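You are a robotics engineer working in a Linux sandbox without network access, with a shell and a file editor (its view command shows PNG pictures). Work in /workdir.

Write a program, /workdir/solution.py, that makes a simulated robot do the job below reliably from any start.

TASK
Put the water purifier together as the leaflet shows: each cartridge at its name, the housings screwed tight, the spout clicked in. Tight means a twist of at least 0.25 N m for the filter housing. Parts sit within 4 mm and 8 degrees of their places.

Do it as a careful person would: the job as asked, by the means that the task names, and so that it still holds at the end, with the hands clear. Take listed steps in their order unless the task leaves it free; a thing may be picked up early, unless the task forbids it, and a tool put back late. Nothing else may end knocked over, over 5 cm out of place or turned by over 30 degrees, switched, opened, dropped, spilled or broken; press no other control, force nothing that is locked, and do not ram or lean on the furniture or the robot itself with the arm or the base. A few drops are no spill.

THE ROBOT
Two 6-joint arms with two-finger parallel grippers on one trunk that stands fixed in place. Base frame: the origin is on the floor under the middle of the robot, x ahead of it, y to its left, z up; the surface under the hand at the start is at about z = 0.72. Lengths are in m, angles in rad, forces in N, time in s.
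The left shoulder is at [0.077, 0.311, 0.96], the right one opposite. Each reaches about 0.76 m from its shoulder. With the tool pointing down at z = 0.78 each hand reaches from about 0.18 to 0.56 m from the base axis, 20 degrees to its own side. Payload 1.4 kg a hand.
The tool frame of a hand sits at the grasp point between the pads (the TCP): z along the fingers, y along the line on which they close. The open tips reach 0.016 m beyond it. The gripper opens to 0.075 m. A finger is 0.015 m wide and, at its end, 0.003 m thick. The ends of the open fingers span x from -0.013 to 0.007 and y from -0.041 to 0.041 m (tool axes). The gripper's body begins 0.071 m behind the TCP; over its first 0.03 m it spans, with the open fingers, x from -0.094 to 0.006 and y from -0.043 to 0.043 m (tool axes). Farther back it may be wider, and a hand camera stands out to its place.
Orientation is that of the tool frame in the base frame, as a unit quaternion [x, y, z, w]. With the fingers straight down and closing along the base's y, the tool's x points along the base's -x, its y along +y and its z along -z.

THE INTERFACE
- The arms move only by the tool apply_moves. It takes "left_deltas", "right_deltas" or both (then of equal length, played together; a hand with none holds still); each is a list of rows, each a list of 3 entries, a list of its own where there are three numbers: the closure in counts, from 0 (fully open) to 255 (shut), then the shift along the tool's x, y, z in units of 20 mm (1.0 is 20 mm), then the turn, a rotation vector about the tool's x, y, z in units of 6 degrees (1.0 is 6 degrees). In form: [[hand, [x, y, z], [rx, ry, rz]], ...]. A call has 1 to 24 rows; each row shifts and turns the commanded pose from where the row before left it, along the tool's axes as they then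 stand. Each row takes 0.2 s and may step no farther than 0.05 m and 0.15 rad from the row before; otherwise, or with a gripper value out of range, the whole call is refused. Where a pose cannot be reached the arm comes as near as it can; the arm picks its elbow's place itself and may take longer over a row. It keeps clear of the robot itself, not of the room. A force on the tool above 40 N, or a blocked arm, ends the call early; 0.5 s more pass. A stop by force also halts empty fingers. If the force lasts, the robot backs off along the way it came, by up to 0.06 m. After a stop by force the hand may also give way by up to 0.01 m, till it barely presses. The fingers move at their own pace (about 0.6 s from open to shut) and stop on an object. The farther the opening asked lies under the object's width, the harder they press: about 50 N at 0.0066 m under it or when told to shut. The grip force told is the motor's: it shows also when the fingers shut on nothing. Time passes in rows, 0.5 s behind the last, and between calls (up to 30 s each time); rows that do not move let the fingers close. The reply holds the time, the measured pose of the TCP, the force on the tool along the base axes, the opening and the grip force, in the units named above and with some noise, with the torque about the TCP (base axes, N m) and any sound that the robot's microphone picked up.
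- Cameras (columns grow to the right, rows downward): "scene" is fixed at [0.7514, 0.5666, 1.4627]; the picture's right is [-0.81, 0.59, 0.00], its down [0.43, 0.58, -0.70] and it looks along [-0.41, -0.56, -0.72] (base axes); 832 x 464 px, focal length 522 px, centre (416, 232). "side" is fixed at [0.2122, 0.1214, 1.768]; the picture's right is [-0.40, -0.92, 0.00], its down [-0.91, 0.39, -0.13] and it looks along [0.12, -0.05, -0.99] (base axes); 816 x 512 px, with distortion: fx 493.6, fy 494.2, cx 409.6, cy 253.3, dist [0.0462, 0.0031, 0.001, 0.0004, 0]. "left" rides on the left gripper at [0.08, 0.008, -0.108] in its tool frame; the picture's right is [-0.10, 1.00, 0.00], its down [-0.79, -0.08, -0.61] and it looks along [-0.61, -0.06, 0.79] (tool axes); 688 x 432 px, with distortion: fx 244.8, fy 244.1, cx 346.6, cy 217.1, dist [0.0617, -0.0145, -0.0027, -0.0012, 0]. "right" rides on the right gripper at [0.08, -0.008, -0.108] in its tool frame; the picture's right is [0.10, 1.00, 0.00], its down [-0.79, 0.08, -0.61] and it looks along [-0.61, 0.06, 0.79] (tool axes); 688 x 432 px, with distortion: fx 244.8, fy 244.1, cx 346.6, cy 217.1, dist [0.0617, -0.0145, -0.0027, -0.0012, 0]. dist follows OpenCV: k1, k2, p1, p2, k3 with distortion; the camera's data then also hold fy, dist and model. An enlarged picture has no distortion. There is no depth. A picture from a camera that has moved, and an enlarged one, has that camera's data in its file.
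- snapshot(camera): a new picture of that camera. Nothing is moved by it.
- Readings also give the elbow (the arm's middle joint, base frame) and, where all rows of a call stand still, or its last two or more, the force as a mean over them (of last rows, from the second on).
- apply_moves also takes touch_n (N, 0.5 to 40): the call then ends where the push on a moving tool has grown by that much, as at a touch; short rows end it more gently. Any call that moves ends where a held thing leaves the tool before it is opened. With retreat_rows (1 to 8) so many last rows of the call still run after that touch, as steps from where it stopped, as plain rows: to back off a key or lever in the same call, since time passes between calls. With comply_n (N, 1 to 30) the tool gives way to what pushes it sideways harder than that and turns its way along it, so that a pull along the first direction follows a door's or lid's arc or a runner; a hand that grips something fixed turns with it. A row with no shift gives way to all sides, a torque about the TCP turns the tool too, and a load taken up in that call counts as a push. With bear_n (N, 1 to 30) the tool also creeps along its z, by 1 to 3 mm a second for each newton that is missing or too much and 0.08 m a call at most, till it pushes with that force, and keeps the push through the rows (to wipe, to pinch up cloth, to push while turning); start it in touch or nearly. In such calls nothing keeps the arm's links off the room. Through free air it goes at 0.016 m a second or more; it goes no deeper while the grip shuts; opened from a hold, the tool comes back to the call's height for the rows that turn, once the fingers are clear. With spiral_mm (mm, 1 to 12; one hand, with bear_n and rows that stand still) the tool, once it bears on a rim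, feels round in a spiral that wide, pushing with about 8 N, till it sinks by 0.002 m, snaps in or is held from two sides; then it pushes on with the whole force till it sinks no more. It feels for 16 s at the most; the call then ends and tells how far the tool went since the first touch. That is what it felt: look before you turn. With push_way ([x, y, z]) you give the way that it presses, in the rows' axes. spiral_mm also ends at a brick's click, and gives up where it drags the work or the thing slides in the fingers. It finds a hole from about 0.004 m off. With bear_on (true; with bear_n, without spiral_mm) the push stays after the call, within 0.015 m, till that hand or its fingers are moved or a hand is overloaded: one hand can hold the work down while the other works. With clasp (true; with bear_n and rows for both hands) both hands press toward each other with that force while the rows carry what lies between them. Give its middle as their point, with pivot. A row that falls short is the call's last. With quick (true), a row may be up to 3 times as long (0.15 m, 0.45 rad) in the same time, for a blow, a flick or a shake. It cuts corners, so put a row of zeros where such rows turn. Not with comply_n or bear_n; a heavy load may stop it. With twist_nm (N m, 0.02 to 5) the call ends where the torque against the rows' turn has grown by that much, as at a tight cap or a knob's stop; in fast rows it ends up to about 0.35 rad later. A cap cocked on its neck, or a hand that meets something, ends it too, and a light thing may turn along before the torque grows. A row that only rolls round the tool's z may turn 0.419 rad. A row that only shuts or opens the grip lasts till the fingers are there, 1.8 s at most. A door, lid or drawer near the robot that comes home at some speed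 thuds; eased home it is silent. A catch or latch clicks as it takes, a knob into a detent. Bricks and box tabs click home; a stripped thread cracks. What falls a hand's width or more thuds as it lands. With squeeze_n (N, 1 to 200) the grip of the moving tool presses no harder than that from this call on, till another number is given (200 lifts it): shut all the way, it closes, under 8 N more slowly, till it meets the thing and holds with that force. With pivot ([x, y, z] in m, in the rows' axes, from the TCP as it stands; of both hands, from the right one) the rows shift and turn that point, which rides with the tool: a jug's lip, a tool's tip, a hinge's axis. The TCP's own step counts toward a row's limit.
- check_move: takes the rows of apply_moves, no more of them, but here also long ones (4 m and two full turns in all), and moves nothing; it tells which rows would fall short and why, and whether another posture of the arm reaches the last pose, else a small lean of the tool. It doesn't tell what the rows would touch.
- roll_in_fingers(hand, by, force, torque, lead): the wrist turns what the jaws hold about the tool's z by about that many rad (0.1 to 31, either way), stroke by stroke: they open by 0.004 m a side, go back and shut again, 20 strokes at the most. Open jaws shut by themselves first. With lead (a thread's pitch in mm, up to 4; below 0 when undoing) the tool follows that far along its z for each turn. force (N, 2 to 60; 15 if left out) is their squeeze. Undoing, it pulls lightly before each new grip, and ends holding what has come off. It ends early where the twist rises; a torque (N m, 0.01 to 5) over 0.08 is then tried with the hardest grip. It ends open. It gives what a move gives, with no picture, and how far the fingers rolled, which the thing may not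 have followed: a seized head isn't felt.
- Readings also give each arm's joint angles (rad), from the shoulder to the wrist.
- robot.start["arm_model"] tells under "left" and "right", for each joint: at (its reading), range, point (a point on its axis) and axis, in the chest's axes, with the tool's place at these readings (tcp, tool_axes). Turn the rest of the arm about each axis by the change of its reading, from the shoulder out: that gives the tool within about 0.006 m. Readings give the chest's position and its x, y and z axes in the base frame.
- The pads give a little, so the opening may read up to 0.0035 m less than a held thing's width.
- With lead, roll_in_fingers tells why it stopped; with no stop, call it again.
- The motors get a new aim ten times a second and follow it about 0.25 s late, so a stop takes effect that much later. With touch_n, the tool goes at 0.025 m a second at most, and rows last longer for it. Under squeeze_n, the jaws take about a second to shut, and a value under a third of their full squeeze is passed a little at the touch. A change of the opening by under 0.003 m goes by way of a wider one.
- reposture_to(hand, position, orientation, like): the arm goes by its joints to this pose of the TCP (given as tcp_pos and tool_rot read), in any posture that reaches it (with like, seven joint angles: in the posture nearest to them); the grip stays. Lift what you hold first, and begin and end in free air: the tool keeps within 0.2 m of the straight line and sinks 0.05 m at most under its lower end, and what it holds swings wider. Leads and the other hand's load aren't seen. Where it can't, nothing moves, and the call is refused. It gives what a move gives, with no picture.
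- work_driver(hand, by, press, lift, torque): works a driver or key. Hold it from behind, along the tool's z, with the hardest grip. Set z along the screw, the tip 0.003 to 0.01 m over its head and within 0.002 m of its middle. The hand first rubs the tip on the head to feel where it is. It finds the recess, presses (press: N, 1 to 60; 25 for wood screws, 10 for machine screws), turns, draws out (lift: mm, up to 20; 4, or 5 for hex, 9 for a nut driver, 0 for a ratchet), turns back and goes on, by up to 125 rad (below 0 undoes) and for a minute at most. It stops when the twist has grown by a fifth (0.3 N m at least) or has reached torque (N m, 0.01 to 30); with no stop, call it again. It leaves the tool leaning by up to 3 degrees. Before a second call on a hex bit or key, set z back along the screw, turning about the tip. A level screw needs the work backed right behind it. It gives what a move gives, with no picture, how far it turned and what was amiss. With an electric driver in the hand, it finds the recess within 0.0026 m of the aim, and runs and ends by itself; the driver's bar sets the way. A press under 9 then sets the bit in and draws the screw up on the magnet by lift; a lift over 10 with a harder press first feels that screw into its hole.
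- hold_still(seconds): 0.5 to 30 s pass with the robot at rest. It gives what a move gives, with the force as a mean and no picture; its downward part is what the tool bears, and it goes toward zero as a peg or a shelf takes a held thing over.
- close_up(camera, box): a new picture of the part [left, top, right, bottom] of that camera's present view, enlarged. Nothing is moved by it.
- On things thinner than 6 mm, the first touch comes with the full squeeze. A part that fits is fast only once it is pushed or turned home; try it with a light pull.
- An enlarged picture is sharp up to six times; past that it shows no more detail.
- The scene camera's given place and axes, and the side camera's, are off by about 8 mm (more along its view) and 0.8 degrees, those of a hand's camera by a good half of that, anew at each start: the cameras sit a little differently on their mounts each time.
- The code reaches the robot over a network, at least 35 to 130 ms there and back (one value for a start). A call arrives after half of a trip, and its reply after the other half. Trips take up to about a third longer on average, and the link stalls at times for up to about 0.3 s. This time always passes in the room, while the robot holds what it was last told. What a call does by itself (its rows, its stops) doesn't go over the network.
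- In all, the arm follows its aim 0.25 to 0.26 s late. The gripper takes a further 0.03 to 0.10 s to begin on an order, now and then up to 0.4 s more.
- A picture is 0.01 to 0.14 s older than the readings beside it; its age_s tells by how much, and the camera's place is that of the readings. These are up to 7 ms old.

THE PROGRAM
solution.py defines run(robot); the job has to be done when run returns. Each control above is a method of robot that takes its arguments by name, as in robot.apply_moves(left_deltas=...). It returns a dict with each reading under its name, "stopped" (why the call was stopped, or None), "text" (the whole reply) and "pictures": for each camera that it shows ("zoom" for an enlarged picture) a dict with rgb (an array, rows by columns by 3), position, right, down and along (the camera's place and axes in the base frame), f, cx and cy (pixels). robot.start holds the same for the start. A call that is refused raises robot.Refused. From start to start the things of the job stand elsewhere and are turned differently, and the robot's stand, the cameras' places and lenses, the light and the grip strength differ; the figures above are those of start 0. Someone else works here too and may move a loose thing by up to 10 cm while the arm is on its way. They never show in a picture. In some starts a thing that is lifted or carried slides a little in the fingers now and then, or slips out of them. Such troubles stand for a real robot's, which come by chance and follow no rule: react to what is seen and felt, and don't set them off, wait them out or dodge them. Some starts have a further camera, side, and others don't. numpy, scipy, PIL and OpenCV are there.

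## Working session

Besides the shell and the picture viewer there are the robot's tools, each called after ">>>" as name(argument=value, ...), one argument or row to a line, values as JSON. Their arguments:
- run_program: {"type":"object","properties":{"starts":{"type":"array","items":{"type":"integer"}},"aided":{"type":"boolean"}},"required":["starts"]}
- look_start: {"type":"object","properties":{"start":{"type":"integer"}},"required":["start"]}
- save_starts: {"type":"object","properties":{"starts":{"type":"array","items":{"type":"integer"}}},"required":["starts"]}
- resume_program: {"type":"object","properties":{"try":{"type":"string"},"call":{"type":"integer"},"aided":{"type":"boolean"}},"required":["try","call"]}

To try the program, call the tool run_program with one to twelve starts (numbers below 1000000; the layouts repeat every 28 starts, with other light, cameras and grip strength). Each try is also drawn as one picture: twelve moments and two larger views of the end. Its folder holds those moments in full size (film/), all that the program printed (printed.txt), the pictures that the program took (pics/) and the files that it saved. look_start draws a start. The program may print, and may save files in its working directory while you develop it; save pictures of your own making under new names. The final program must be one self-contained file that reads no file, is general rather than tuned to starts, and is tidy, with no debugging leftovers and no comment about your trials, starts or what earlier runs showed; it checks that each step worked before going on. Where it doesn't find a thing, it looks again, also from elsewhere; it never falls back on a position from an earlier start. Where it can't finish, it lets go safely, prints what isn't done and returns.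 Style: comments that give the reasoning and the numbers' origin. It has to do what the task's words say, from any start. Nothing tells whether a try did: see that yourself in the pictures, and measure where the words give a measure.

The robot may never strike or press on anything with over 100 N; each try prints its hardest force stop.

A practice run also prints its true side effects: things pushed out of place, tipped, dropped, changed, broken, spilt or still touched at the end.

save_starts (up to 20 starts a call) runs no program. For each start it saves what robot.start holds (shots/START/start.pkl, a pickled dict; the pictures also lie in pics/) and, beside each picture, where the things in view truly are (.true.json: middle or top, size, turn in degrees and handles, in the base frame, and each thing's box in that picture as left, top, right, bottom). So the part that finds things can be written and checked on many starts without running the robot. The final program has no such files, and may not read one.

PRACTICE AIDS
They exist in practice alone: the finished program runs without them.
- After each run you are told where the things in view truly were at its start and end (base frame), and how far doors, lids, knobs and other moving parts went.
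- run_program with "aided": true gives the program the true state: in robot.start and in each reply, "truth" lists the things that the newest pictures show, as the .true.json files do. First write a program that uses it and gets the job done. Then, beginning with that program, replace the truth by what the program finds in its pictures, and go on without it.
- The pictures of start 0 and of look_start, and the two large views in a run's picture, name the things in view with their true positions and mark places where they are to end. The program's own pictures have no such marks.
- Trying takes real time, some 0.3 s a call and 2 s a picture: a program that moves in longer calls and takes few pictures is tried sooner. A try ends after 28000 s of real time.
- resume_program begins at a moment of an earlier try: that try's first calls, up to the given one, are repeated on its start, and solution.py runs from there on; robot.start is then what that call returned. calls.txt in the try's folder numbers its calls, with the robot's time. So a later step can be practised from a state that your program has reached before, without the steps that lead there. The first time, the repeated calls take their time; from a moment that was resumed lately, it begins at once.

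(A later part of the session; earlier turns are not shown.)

```bash
cd /workdir; ls runs/044_start221 runs/044_start221/pics | head -100; cat runs/044_start221/printed.txt; tail -80 runs/044_start221/calls.txt | cut -c1-260
```

```text
runs/044_start221:
calls.txt
film
film.png
pics
printed.txt
solution.py

runs/044_start221/pics:
000_left.json
000_left.png
000_right.json
000_right.png
000_scene.json
000_scene.png
000_side.json
000_side.png
002_zoom.json
002_zoom.png
003_zoom.json
003_zoom.png
006_zoom.json
006_zoom.png
007_zoom.json
007_zoom.png
009_zoom.json
009_zoom.png
010_zoom.json
010_zoom.png
013_zoom.json
013_zoom.png
014_zoom.json
014_zoom.png
016_zoom.json
016_zoom.png
017_zoom.json
017_zoom.png
020_zoom.json
020_zoom.png
021_zoom.json
021_zoom.png
024_zoom.json
024_zoom.png
026_zoom.json
026_zoom.png
029_zoom.json
029_zoom.png
034_zoom.json
034_zoom.png
045_zoom.json
045_zoom.png
046_zoom.json
046_zoom.png
064_zoom.json
064_zoom.png
070_zoom.json
070_zoom.png
073_zoom.json
073_zoom.png
077_zoom.json
077_zoom.png
086_zoom.json
086_zoom.png
087_zoom.json
087_zoom.png
1001_zoom.json
1001_zoom.png
1005_zoom.json
1005_zoom.png
1007_zoom.json
1007_zoom.png
1010_zoom.json
1010_zoom.png
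1024_zoom.json
1024_zoom.png
1025_zoom.json
1025_zoom.png
1029_zoom.json
1029_zoom.png
102_zoom.json
102_zoom.png
1032_zoom.json
1032_zoom.png
1034_zoom.json
1034_zoom.png
1037_zoom.json
1037_zoom.png
1051_zoom.json
1051_zoom.png
1069_zoom.json
1069_zoom.png
1070_zoom.json
1070_zoom.png
1074_zoom.json
1074_zoom.png
1077_zoom.json
1077_zoom.png
1079_zoom.json
1079_zoom.png
1082_zoom.json
A housing is tight after 3.1 turns, at 0.53 N m.
A housing is tight after 3.1 turns, at 0.54 N m.
A housing is tight after 3.2 turns, at 0.54 N m.
Mishap: the base is not where it was.
Mishap: the base is not where it was.
Mishap: the base is not where it was.
Mishap: the base is not where it was.
Mishap: the base is not where it was.
Mishap: the base is not where it was.
Not done: click the spout in, arch to the front.
1074 1722.7 s apply_moves
1075 1724.3 s apply_moves
1076 1725.8 s apply_moves
1077 1726.8 s apply_moves
1078 1727.7 s apply_moves
1079 1727.8 s close_up
1080 1729.0 s apply_moves
1081 1729.9 s apply_moves
1082 1730.9 s apply_moves
1083 1731.8 s apply_moves
1084 1733.0 s apply_moves
1085 1733.9 s apply_moves
1086 1734.9 s apply_moves
1087 1735.8 s apply_moves
1088 1736.8 s apply_moves
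1089 1737.7 s apply_moves
1090 1738.7 s apply_moves
1091 1739.6 s apply_moves
1092 1739.7 s close_up
1093 1740.8 s apply_moves
1094 1741.8 s apply_moves
1095 1742.7 s apply_moves
1096 1743.7 s apply_moves
1097 1744.7 s apply_moves
1098 1744.8 s close_up
1099 1745.0 s close_up
1100 1746.5 s apply_moves
1101 1750.0 s apply_moves
1102 1750.8 s reposture_to
1103 1750.8 s close_up
1104 1759.2 s apply_moves
1105 1760.0 s reposture_to
1106 1760.0 s close_up
1107 1763.5 s apply_moves
1108 1763.5 s close_up
1109 1767.6 s apply_moves
1110 1768.4 s reposture_to
1111 1768.4 s close_up
1112 1770.2 s apply_moves
1113 1771.2 s apply_moves
1114 1772.1 s apply_moves
1115 1773.1 s apply_moves
1116 1774.0 s apply_moves
1117 1775.0 s apply_moves
1118 1775.9 s apply_moves
1119 1776.9 s apply_moves
1120 1777.8 s apply_moves
1121 1778.8 s apply_moves
1122 1779.8 s apply_moves
1123 1780.7 s apply_moves
1124 1781.7 s apply_moves
1125 1781.7 s close_up
1126 1782.8 s apply_moves
1127 1783.8 s apply_moves
1128 1784.7 s apply_moves
1129 1785.7 s apply_moves
1130 1786.7 s apply_moves
1131 1787.7 s apply_moves
1132 1788.6 s apply_moves
1133 1788.7 s close_up
1134 1788.8 s close_up
1135 1790.4 s apply_moves
1136 1794.1 s apply_moves
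1137 1794.8 s reposture_to
1138 1794.9 s close_up
1139 1797.1 s apply_moves
1140 1797.9 s reposture_to
1141 1797.9 s close_up
1142 1804.5 s apply_moves
1143 1807.9 s apply_moves
1144 1808.8 s apply_moves
1145 1810.4 s apply_moves
1146 1811.1 s apply_moves
1147 1816.5 s apply_moves
1148 1817.9 s apply_moves
1149 1818.7 s reposture_to
1150 1819.4 s reposture_to
1151 1820.8 s apply_moves
1152 1824.2 s apply_moves
1153 1828.3 s apply_moves
```

View /workdir/runs/044_start221/film.png

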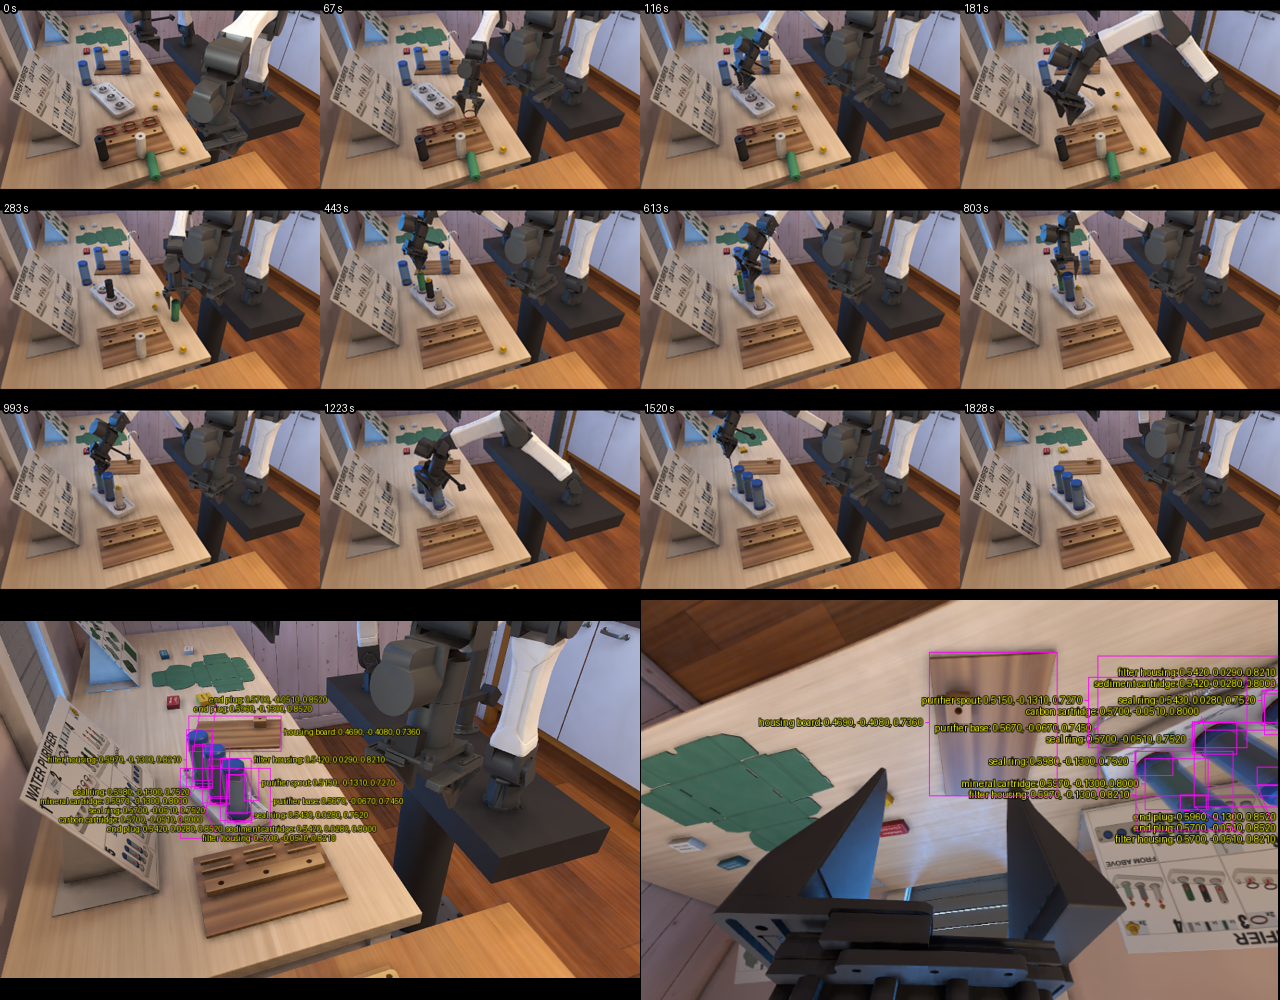

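```bash
cd /workdir; wc src/*; cat src/87_carry.py src/89z_spout.py
```

```text
   124    554   3877 src/00_head.py
   299   1894  14415 src/10_arm.py
   394   2627  20324 src/20_shapes.py
   201   1476  11688 src/30_view.py
   166   1009   8808 src/40_map.py
   180   1314  10356 src/50_find.py
   100    721   5395 src/60_room.py
   124   1100   7744 src/70_parts.py
   189   1235  10395 src/80_eyes.py
   117    741   6293 src/82_hands.py
   240   1783  14516 src/84_survey.py
   168   1316  10030 src/86_plan.py
   244   1478  12690 src/87_carry.py
   218   1479  12135 src/88_fit.py
   139    808   7027 src/89_turn.py
   267   1694  15000 src/89z_spout.py
    87    395   4143 src/90_job.py
  3257  21624 174836 total


# ---------------------------------------------------------------- carrying

def about_place(at, radius, *heights):
    """Points around the axis of a pose."""
    return carry(at, np.vstack([circle(radius, height, 1)[0] for height in heights]))


class Porter(Planner):
    """Picks parts up, brings them to their places and sets them down."""

    def go_to_work(self, arm, tool, opening=None):
        self.tried = [(arm, self.chart.joints(arm.side, tool))]
        self.make_room(arm)
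        self.travel(arm, tool, opening)
        arm.resync()

    def come_near(self, arm, part, tool, spare=0.016):
        """Bring the open hand to its stand-off from a tool pose at the part; returns the shift."""
        at = self.where(part)
        way = self.approaches(arm, part, at, tool[None])[1][0]
        if self.strain(arm, part, at, tool[None], (0, way / 2), spare + 0.004)[0] == np.inf:
            spare = 0.009
        self.go_to_work(arm, shifted(tool, way), part.width + spare)
        return way

    def close_in(self, arm, tool, way):
        self.glide(arm, shifted(tool, unit(way) * 0.012))
        self.glide(arm, tool, 0.004)
        # Few tries: the hand may be touching something, and the fingers make up for what is left.
        self.settle(arm, tool, np.zeros(3), unit(way), 0.001, 5)

    def grips(self, arm, part):
        """The pads give, so the opening reads up to 0.0035 m less than the width."""
        return abs(arm.opening - part.width + 0.001) < 0.0035

    def close_on(self, arm, part, squeeze):
        """Returns whether the fingers have the part; if not, they open again."""
        arm.set_opening(0, squeeze)
        note("gripped", part.name, arm.opening, arm.reading("finger_force"))
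        if self.grips(arm, part):
            return True
        # Too wide, they have met a flange or a board under the place; too narrow, they were above it.
        part.trim = np.clip(part.trim + math.copysign(0.0015, arm.opening - part.width), -0.003, 0.003)
        arm.set_opening(min(max(arm.opening, part.width) + 0.012, FULL_OPENING))
        return False

    def inspect(self, arm, part):
        """Look at a loose part from close by. Returns whether it lies as was thought."""
        before = part.mark.pose
        rivals, axis = part.rivals(before), 1 if part is self.spout else 2
        view = self.picture(arm, np.vstack([corners(part.shape, at, 0.03) for at in [before] + rivals[::4]]))
        rivals = [at for at in rivals if at[:3, axis] @ before[:3, axis] < 0.95]
        if rivals:
            share, mark, _ = self.examine([view], part, rivals)
            if share > max(part.shape.plain - 0.1, self.examine([view], part, [before])[0] + 0.08):
                part.mark = mark
        seen = self.observe(view, part)
        view.forget()
        if not seen:
            part.mark = None
            raise Trouble(f"the {part.name} is not where it was")
        self.chart.solve()
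        return length(self.offset(part, before)) < 0.012 and length((part.mark.pose - before)[:3, axis]) < 0.2

    def offset(self, part, place):
        return (self.where(part) - place)[:3, 3]

    def lift(self, arm, part, least=0.0):
        """Take the held part straight up, off whatever it stands in or over."""
        at = self.where(part)
        # Under a load the arm ends up to 0.01 m low, and the part may have slid.
        tops = [where[2, 3] + other.shape.height + 0.025 for other, where in self.known(part, self.base)
                if length(self.offset(part, where)[:2]) < 0.015]
        rise = max(least, max(tops + [TABLE + BASE.peg_top + 0.01]) - at[2, 3] if at[2, 2] > 0.9 else 0)
        if rise > 0:
            self.glide(arm, shifted(self.tool(arm), Z * rise))

    def draw_spout(self, arm, part):
        """Lift the spout out of its socket, or of its block, which stands near a corner of a light board.

        Tilted away from the board's middle, the spout jams in its hole and lifts the board, so it is
        first leant the other way. If the block has come along all the same, the strip of wood in
        front of the spout's foot looks as it did before the lift.
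        """
        def strip(view, at, margin):
            facing = about_z(heading(-self.offset(part, self.tool(arm) @ self.chart.on_hand(view))))
            x, y = np.meshgrid(np.arange(12 - margin, 36 + margin), np.arange(-30 - margin, 31 + margin))
            points = np.stack([x, y, 0 * x], -1) @ facing.T / 1000 + at[:3, 3] + Z * STORED_SPOUT.deep
            return view.probe(view.pixels(carry(inverse(self.chart.camera(view)), points)), 1.5)

        leant = upright(*part.origin[:3, 3], heading(part.origin[:3, 0])) @ pose(about_x(-0.01) @ about_y(-0.007))
        if part.seat is None:
            self.glide(arm, self.over(part, leant), 0.002)
        if part.seat is not None or not part.can_be_fitted:
            return self.lift(arm, part, LIFT)
        for _ in range(3):
            at = self.where(part)
            wood = strip(self.picture(arm, about_place(at, 0.05, 0, 0.02)), at, 0)
            self.lift(arm, part, LIFT)
            view = self.picture(arm, about_place(self.where(part), 0.06, -LIFT, 0.02))
            stayed, came = (cv2.matchTemplate(strip(view, place, 4), wood, cv2.TM_CCOEFF_NORMED).max()
                            for place in (at, self.where(part)))
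            note("BLOCK stayed", stayed, "came", came, np.array(arm.reading("wrist_force")))
            if came < max(stayed, 0.7):
                return
            with contextlib.suppress(Stopped):
                self.glide(arm, self.over(part, leant), 0.004)
            arm.relax()
        self.let_go(arm, part, self.where(part))
        raise Trouble("the spout sticks in its block")

    def pick(self, plan):
        """Grasp a part as planned, unless it lies otherwise or the fingers miss it. Returns whether it is held."""
        arm, part = plan.arm, plan.part
        part.hold = plan.hold
        way = self.come_near(arm, part, self.where(part) @ plan.take)
        as_thought = self.inspect(arm, part) if part.mark else not self.base_moved(arm)
        if not as_thought:
            return False
        at = self.where(part)
        self.close_in(arm, shifted(at @ plan.take, Z * part.trim), way)
        if not self.close_on(arm, part, part.grip.squeeze):
            self.shunned += self.tried
            part.mark = part.mark and resting(part.shape, at, 0.005)
            self.back_off(arm, part)
            return False
        self.take_hold(arm, part, at @ plan.turned)
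        if stands(at) and part.shape is not RING and part is not self.spout:
            self.vacated.append((*at[:2, 3], part.shape.radius + 0.012))
        return True

    def take_hold(self, arm, part, at):
        """The pads have pushed the part to the middle, and turned all but the thin ring square to them."""
        in_hand = inverse(self.tool(arm)) @ at
        pinch = Z * carry(part.grip.holds[part.hold], part.grip.pad)[2]
        square = np.eye(3) if part.shape is RING else swing(in_hand[:3, 2], unit(in_hand[:3, 2] * [1, 0, 1]))
        part.in_hand = pose(square @ in_hand[:3, :3], carry(in_hand, pinch) * [1, 0, 1]) @ pose(at=-pinch)
        part.holder, part.origin, part.grasp, part.mark = arm, at, part.in_hand, None
        if part is self.spout:
            part.shape = SPOUT_FOOT

    def unhand(self, part):
        part.holder = None
        if part is self.spout:
            part.shape = STORED_SPOUT if part.seat is None else SPOUT

    def let_go(self, arm, part, at):
        """Open the hand and take it away from a part that rests at this pose."""
        # A finger that brushes the spout pulls it out of its catch.
        arm.set_opening(part.width + (0.02 if part is self.spout else 0.011))
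        self.unhand(part)
        part.mark = resting(part.shape, at, 0.003)
        self.back_off(arm, part)

    def back_off(self, arm, part):
        tool = self.tool(arm)
        self.glide(arm, shifted(tool, self.approaches(arm, part, self.where(part), tool[None])[1][0]), 0.01)

    def set_down(self, arm, part, place, put):
        sunk = max((place - put @ part.in_hand)[2, 3], 0)
        self.go_to_work(arm, shifted(put, Z * (LIFT + sunk)))
        self.find_held(arm, part)
        self.glide(arm, self.over(part, place, 0.016), 0.008)
        # A board may lie under it: the soft joints make up for its 0.008 m.
        self.glide(arm, self.over(part, place, -0.003), 0.003)
        note("set down", part.name, (self.where(part) - place)[:3, 3] * 1e3, np.array(arm.reading("wrist_force")))
        arm.relax()
        self.let_go(arm, part, self.where(part))

    def put_aside(self, part):
        """Set a part down on the bare table, picking it up first if need be."""
        plan = self.plan([part])
        if not part.holder and self.pick(plan):
            self.lift(plan.arm, part, LIFT)
        if part.holder:
            self.set_down(plan.arm, part, plan.place, plan.put)

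    def base_moved(self, arm):
        """Check on the base: from where the hand is, and if it does not show there, from above."""
        before, views = self.base.mark.pose, []
        seen = self.look(arm, None, [self.base])
        while not seen and len(views) < 3:
            views.append(self.peer(about_place(before, 0.2, 0), views))
            seen = self.find_base(views)
        for view in views:
            view.forget()
        if not seen:
            raise Trouble("the base is not where it was")
        step = difference(self.base.mark.pose, before)
        return length(step[3:]) > 0.015 or length(step[:3]) > 0.1

    def find_held(self, arm, part):
        """Look for the held part where it was taken, and else all round the fingers."""
        top = min(part.shape.height, 0.1)
        return any(self.look(arm, about_place(self.where(part), part.shape.radius + margin, -margin, top + margin), [part], True)
                   for margin in (0.012, 0.04))

    def holds_well(self, arm, part):
        """A part that has slid by 15 mm or pivoted by 17 degrees (the long spout: 6) has to be taken afresh."""
        seen = self.find_held(arm, part)
        moved = part.grip.holds[part.hold] @ part.in_hand
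        return seen and moved[2, 2] > (0.9945 if part is self.spout else 0.955) and abs(moved[2, 3]) < 0.015

    def check_held(self, arm, part):
        if not self.holds_well(arm, part):
            raise Trouble(f"the {part.name} has slipped in the fingers")

    def porch(self, arm, part, hover):
        """A tool pose beside this one over the base, from which a housing that has slid down in the
        fingers is seen before it can sweep the plug off."""
        turns = np.add.outer([0, 0.5, -0.5], [math.pi / 2, -math.pi / 2]).ravel()
        shifts = about_z(turns) @ self.base.mark.pose[:3, 0] * 0.075
        at, tools, balls = hover @ part.in_hand, np.array([hover] * len(turns)), part.carried_balls()
        gap = gaps(carry(shifted(tools, shifts), balls[:, :3]), balls[:, 3], self.obstacles(arm, parked=True)).min(1)
        costs = (self.strain(arm, part, at, tools, (shifts, shifts / 2)) + 2 * abs(np.cos(turns))
                 + 8 * np.linalg.norm(self.offset(part, at) - shifts, axis=1) + np.where(gap > -0.025, -40 * gap, np.inf))
        note("PORCH", costs)
        return shifted(hover, shifts[costs.argmin()]) if costs.min() < np.inf else hover

    def fetch(self, parts, seat, rise):
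        """Get one of these like parts into a hand, by rise over a seat on the base (a housing: beside
        that place; the spout: perhaps turned). Returns the arm and the part."""
        for _ in range(10):
            held = [part for part in parts if part.holder]
            plan = self.plan(held or parts, self.base.mark.pose @ seat, rise)
            arm, part, hover = plan.arm, plan.part, shifted(plan.put, Z * rise)
            picked = not held and self.pick(plan)
            if picked and part is self.spout:
                self.draw_spout(arm, part)
            elif picked:
                self.lift(arm, part, LIFT)
            if part.holder and not plan.to_goal and part is not self.spout:
                self.set_down(arm, part, plan.place, plan.put)
            elif part.holder:
                stop = self.porch(arm, part, hover) if part.shape is HOUSING else hover
                self.go_to_work(arm, stop)
                if not self.base_moved(arm):
                    if length((self.tool(arm) - stop)[:3, 3]) > 0.025:
                        self.go_to_work(arm, stop)
                    self.check_held(arm, part)
                    return arm, part
        raise Trouble(f"the {parts[0].name} does not get to its place")


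# ---------------------------------------------------------------- the spout

class Plumber(Turner):
    """Fits the spout, which cannot be set down on its way."""

    def trace_spout(self, arm, part):
        """Find the held spout however far it has slid; its weight swings the foot away from the arch.
        Chrome has false edges all over, so the fit wins that explains the longest outline."""
        hold = part.grip.holds[part.hold]
        pinch, moves = carry(hold, part.grip.pad), (np.arange(0, 0.04, 0.0075), np.arange(-0.21, 0.46, 0.03), (-0.1, 0, 0.1))
        guesses = np.array([inverse(hold) @ pose(about_x(angle), pinch) @ pose(about_z(twist), -pinch - Z * slide)
                            for slide, angle, twist in itertools.product(*moves)])
        view = self.picture(arm, carry(self.tool(arm), np.vstack([guesses[:, :3, 3], part.grip.pad])))
        on_hand = self.chart.on_hand(view)
        fits = [view.fit(SPOUT, view.vote(SPOUT, at, 0.003), spread_of(0.04, 0.003), (), (4, 2))
                for at in inverse(on_hand) @ guesses]
        fits = [fit for fit in fits if fit and fit.support > 0.55]
        if not fits:
            raise Trouble("the spout does not show in the hand")
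        fits.sort(key=lambda fit: fit.count * (1.5 / fit.support - 2.5))
        # Of the five best, the one that agrees most with the others.
        feet = np.array([fit.pose[:3, 3] for fit in fits[:5]])
        part.in_hand = on_hand @ fits[np.linalg.norm(feet - feet[:, None], axis=2).sum(1).argmin()].pose
        note("TRACE", carry(on_hand, feet) * 1e3, [round(fit.support, 2) for fit in fits[:5]], (hold @ part.in_hand)[:3, 3] * 1e3,
             view=view, shape=SPOUT, at=inverse(on_hand) @ part.in_hand)

    def footing(self, arm, part, shifts):
        """A pose in which the held spout can stand on the bare table, with room for these shifts of the hand."""
        hold = part.grip.holds[part.hold]
        spots = self.spots(0.04, 12) + self.spots(0.025, 4)
        places = np.array([upright(x, y, TABLE) @ SPINS for x, y, _ in spots]).reshape(-1, 4, 4)
        # A spout that has slid hangs about 0.03 m lower and 0.3 rad askew.
        tools = [pose(about_x(-0.3) @ hold[:3, :3], hold[:3, 3] + Z * 0.05)] + [shifted(hold, by) for by in shifts]
        costs = sum(self.strain(arm, part, self.where(part), places @ tool) for tool in tools)
        if not np.isfinite(costs).any():
            raise Trouble("there is no room to stand the spout on the table")
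        return places[costs.argmin()]

    def stand_spout(self, arm, part, place):
        """Stand the spout's foot on the table, loosen the grip, and slide the hand back to its hold."""
        hold = part.grip.holds[part.hold]
        self.trace_spout(arm, part)
        self.glide(arm, self.over(part, place, 0.02), 0.008)
        self.glide(arm, self.over(part, place, -0.012), 0.003)
        arm.set_opening(0, 3)
        for force in range(2, 15, 2):
            self.glide(arm, place @ hold, 0.003, force=-force * Z)
            note("SLIDE", force, (self.tool(arm) - place @ hold)[:3, 3] * 1e3, np.array(arm.reading("wrist_force")), arm.opening, arm.reading("finger_force"))
            if (self.tool(arm) - place @ hold)[2, 3] < 0.003:
                break
        arm.relax()
        part.in_hand = part.grasp = inverse(hold)

    def reseat_spout(self, arm, part):
        """Get the spout back to where the pads took it. Over the bare table nothing else passes for its foot."""
        hold, place = part.grip.holds[part.hold], self.footing(arm, part, (0, Z * 0.07))
        part.in_hand = part.grasp = inverse(hold)
        self.go_to_work(arm, shifted(place @ hold, Z * 0.07))
        for _ in range(3):
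            if self.holds_well(arm, part):
                return
            try:
                self.stand_spout(arm, part, place)
            finally:
                arm.set_opening(0, part.grip.squeeze)
            self.glide(arm, shifted(place @ hold, Z * 0.07))

    def lay_spout_down(self):
        """With its foot on the table and a light grip, the spout tips over onto its back as the hand sinks."""
        arm, part = self.spout.holder, self.spout
        if arm:
            hold = part.grip.holds[part.hold]
            arc = (about_x(-np.linspace(0, 1.35, 6)) - np.eye(3)) @ carry(hold, part.grip.pad)
            place = self.footing(arm, part, [Z * 0.07, *arc])
            self.go_to_work(arm, shifted(place @ hold, Z * 0.07))
            self.stand_spout(arm, part, place)
            with contextlib.suppress(Stopped):
                self.glide(arm, place @ shifted(hold, arc), 0.008)
            arm.set_opening(FULL_OPENING)
            part.holder = part.seat = None
            self.glide(arm, shifted(self.tool(arm), Z * 0.1))

    def hand_gap(self, tools, opening):
        """The least distance between the arms, with their tools at or backed off from these poses."""
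        sets = []
        for arm, tool in zip(self.arms, tools):
            q = self.chart.joints(arm.side, shifted(tool, np.outer([0, -0.5, -1], tool[:3, 2]) * SPOUT_GRIP.stand_off))
            centres, radii = arm_balls(arm.side, q, hand_balls(opening), self.chart)
            sets += [centres.reshape(-1, 3), np.tile(radii, 3)]
        return (np.linalg.norm(sets[0][:, None] - sets[2], axis=2) - sets[1][:, None] - sets[3]).min()

    def meeting(self, part, goal):
        """Where no arm does well at both the spout's block and its socket, one holds the spout up to
        the other. Returns its carry and the other's hold, or None if that is no easier."""
        self.brush = 0
        direct = self.easiest([part], goal, LIFT)
        limit = direct.cost - 2 if direct else np.inf
        if limit < 6:
            return None
        _, taking, takes = self.starts(part)[0]
        final = self.options(part, goal, fitting=True)[0]
        onward = np.min([final] + [costs + SET_DOWN_COST + (costs + final).min() for _, costs, _ in self.rests(part, False)], 0)
        taking, choices = np.where(abs(part.grip.leans) > 1, taking, np.inf), []
        for x, y, yaw in itertools.product((0.26, 0.34, 0.42), (-0.12, 0, 0.12), np.arange(12) * math.pi / 6):
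            place = upright(x, y, OVER_BOARDS, yaw)
            balls = moved_balls(place, SPOUT.balls())
            if gaps(balls[:, :3], balls[:, 3], self.obstacles(None, part, parked=True)).min() > 0.03:
                costs, tools = self.options(part, place)
                total = (taking + costs)[:, :, None] + (costs + onward)[::-1, None, :]
                choices += [(total[index], *index, place, tools) for index in zip(*np.nonzero(total < limit))]
        for cost, giver, low, top, place, tools in sorted(choices, key=lambda choice: choice[0])[:2000]:
            if self.hand_gap([tools[k, low if k == giver else top] for k in range(2)], part.width + 0.022) > 0.01:
                note("MEETING", cost, giver, np.degrees(part.grip.leans[[low, top]]), place[:3, 3], tools[giver, low, :3, 2], tools[1 - giver, top, :3, 2])
                return Carry(cost, part, self.arms[giver], takes[giver, low], np.eye(4), low,
                             place, tools[giver, low], False), top
        return None

    def hand_over(self, plan, top):
        """Pass the spout on, unless it stands otherwise than was thought or the fingers miss it."""
        part = plan.part
        if not part.holder:
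            if not self.pick(plan):
                return
            self.draw_spout(plan.arm, part)
        giver, taker = plan.arm, self.arms[plan.arm is self.arms[0]]
        self.go_to_work(giver, plan.put)
        tool = self.where(part) @ part.grip.holds[top]
        way = -tool[:3, 2] * part.grip.stand_off
        self.travel(taker, shifted(tool, way), part.width + 0.022)
        taker.resync()
        try:
            self.close_in(taker, tool, way)
            if self.close_on(taker, part, part.grip.squeeze):
                part.hold = top
                self.take_hold(taker, part, self.where(part))
        finally:
            # The hand that does not have the spout makes way.
            free = giver if part.holder is taker else taker
            free.set_opening(part.width + 0.022)
            self.glide(free, self.tool(free) @ pose(at=-Z * part.grip.stand_off), 0.01)

    def swivels(self, arm, at, tool, angle):
        """Ways to turn the spout in its socket: the hand first leans farther about its pads, by up to
        0.5 rad, which adds to its reach. Returns the cost of each way and its leaning pose."""
        leant = tool @ pose(about_y(np.arange(6) * -0.1), SPOUT_GRIP.pad) @ pose(at=-SPOUT_GRIP.pad)
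        costs = [self.strain(arm, self.spout, at, about_axis(at[:3, 3], one, np.linspace(0, angle, 8))).max() for one in leant]
        return costs + np.arange(6) * 0.1, leant

    def swivel(self, arm, part):
        """Turn the spout square, if the hand can, before its catch has taken."""
        at, angle = self.where(part), -self.yaw_on_base(part)
        costs, leant = self.swivels(arm, at, self.tool(arm), angle)
        note("SWIVEL", math.degrees(angle), costs)
        if costs.min() < np.inf and not self.clicked():
            # The arm sags by up to 5 mm on the way.
            leant = shifted(leant[:costs.argmin() + 1], Z * 0.003)
            arm.relax()
            arm.set_opening(0, 3)
            self.glide(arm, leant, 0.004)
            arm.set_opening(0, part.grip.squeeze)
            part.in_hand = inverse(self.tool(arm)) @ at
            for tool in about_axis(at[:3, 3], leant[-1], np.linspace(0, angle, 5)[1:]):
                if not self.clicked():
                    self.glide(arm, tool, 0.004)
            note("SWIVELLED", math.degrees(self.yaw_on_base(part)), self.offset(part, at) * 1e3, np.array(arm.reading("wrist_force")), self.clicked())

    def first_seat(self, seat):
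        """The seat itself or, at the end of the arms' reach, a turned one from which to swivel the spout."""
        self.brush, choices = 0, []
        taking = np.minimum(self.starts(self.spout)[0][1], 3)
        for angle in np.radians([0, -20, 20, -30, 30, -40, 40, -50, 50]):
            at = self.base.mark.pose @ seat @ pose(about_z(angle))
            costs, tools = self.options(self.spout, at, fitting=True)
            best = np.unravel_index((costs + taking).argmin(), costs.shape)
            extra = 1.5 + 3 * abs(angle) + self.swivels(self.arms[best[0]], at, tools[best], -angle)[0].min() if angle else 0
            choices.append((costs[best] + taking[best] + extra, abs(angle), angle))
            if not angle and costs[best] < 6:
                break
        note("FIRST SEAT", np.array(choices)[:, 0])
        return seat @ pose(about_z(min(choices)[2]))

    def enter_spout(self, part, seat):
        """Bring the spout into its socket; returns the arm that holds it. The catch also keeps it from
        turning, so where no hand can take it from its block to stand square, it first goes in turned,
        and is swivelled or else later drawn out and put in with a new hold."""
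        first = self.first_seat(seat)
        for _ in range(5):
            meeting = self.meeting(part, self.base.mark.pose @ first)
            if not meeting:
                break
            self.hand_over(*meeting)
        arm, _ = self.fetch([part], first, LIFT)
        self.link.heard, part.seat = "", seat @ pose(about_z(self.yaw_on_base(part)))
        # To be swivelled, it stays 6 mm short of its catch.
        short = 0.006 if heading(first[:3, 0]) else 0
        self.insert(arm, part, self.base, at_height(seat, BASE.socket_top), BASE.socket_top - SPOUT_SEAT - short, 0.0006, 0.1)
        if short:
            self.swivel(arm, part)
        return arm

    def regrip_spout(self, part):
        """Take hold of the top of a spout that stands in its socket; returns the arm."""
        self.brush = 0.004
        _, costs, takes = self.starts(part)[0]
        costs = np.where(abs(part.grip.leans) < 1, costs, np.inf)
        k, hold = np.unravel_index(costs.argmin(), costs.shape)
        if costs.min() < np.inf and self.pick(Carry(0, part, self.arms[k], takes[k, hold], np.eye(4), hold, None, None, True)):
            return self.arms[k]
        self.see_heading(part)
        raise Trouble("no hand gets hold of the spout")

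    def put_spout(self, seat):
        part = self.spout
        if self.where(part) is None:
            raise Trouble("the spout is not to be seen")
        arm = self.regrip_spout(part) if self.spout_stands_square() else self.enter_spout(part, seat)
        self.click_in(arm)
        part.seat = seat @ pose(about_z(self.yaw_on_base(part)))
        try:
            self.let_go(arm, part, self.base.mark.pose @ part.seat)
            if self.tool(arm)[:3, 2] @ self.where(part)[:3, 1] > 0.3:
                # On the arch's side, the finger tips are not yet past it.
                self.glide(arm, self.tool(arm) @ pose(at=-Z * 0.025), 0.01)
        finally:
            part.mark = None
        self.see_heading(part)

    def see_heading(self, part):
        """Views from above tell which way the spout in its socket points, but one alone may be 4 degrees off."""
        views, yaws = [], []
        while len(yaws) < 3 and len(views) < 5:
            views.append(self.peer(corners(SPOUT, self.where(part), 0.015), views))
            self.spot(views[-1], part, SPOUT.plain - 0.12)
            if part.mark:
                yaws.append(self.yaw_on_base(part))
            part.mark = None
        note("SPOUT YAW", np.degrees(yaws), math.degrees(np.median(yaws or [0])))
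        if yaws:
            part.seat = pose(about_z(np.median(yaws)), part.seat[:3, 3])
        elif not self.clicked():
            part.seat, part.shape = None, STORED_SPOUT
            raise Trouble("the spout is not in its socket")

    def spout_stands_square(self):
        """Its heading is seen to about 2 degrees, which leaves 5.5 of the 8 that are allowed."""
        spout = self.spout
        return spout.seat is not None and not spout.holder and abs(self.yaw_on_base(spout)) < math.radians(5.5)

    def clicked(self):
        """The spout's catch snaps as it takes and pops as it lets go."""
        return self.link.heard.rfind("snap") > self.link.heard.rfind("pop")

    def click_in(self, arm):
        """Press harder and harder until the catch snaps; past 12 N the spout pivots in the fingers."""
        for force in (4, 8, 12):
            if not self.clicked():
                self.glide(arm, shifted(self.tool(arm), -0.002 * Z), 0.003, force=-force * Z)
                note("CLICK", force, self.clicked(), np.array(arm.reading("wrist_force")))
        # A pull of 3 N undoes the catch, so the hand keeps bearing on it until the fingers are open.
        arm.relax(2.5)
        if "snap" not in self.link.heard:
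            raise Trouble("the spout does not click in")

    def yaw_on_base(self, part):
        return heading((inverse(self.base.mark.pose) @ self.where(part))[:3, 0])
```

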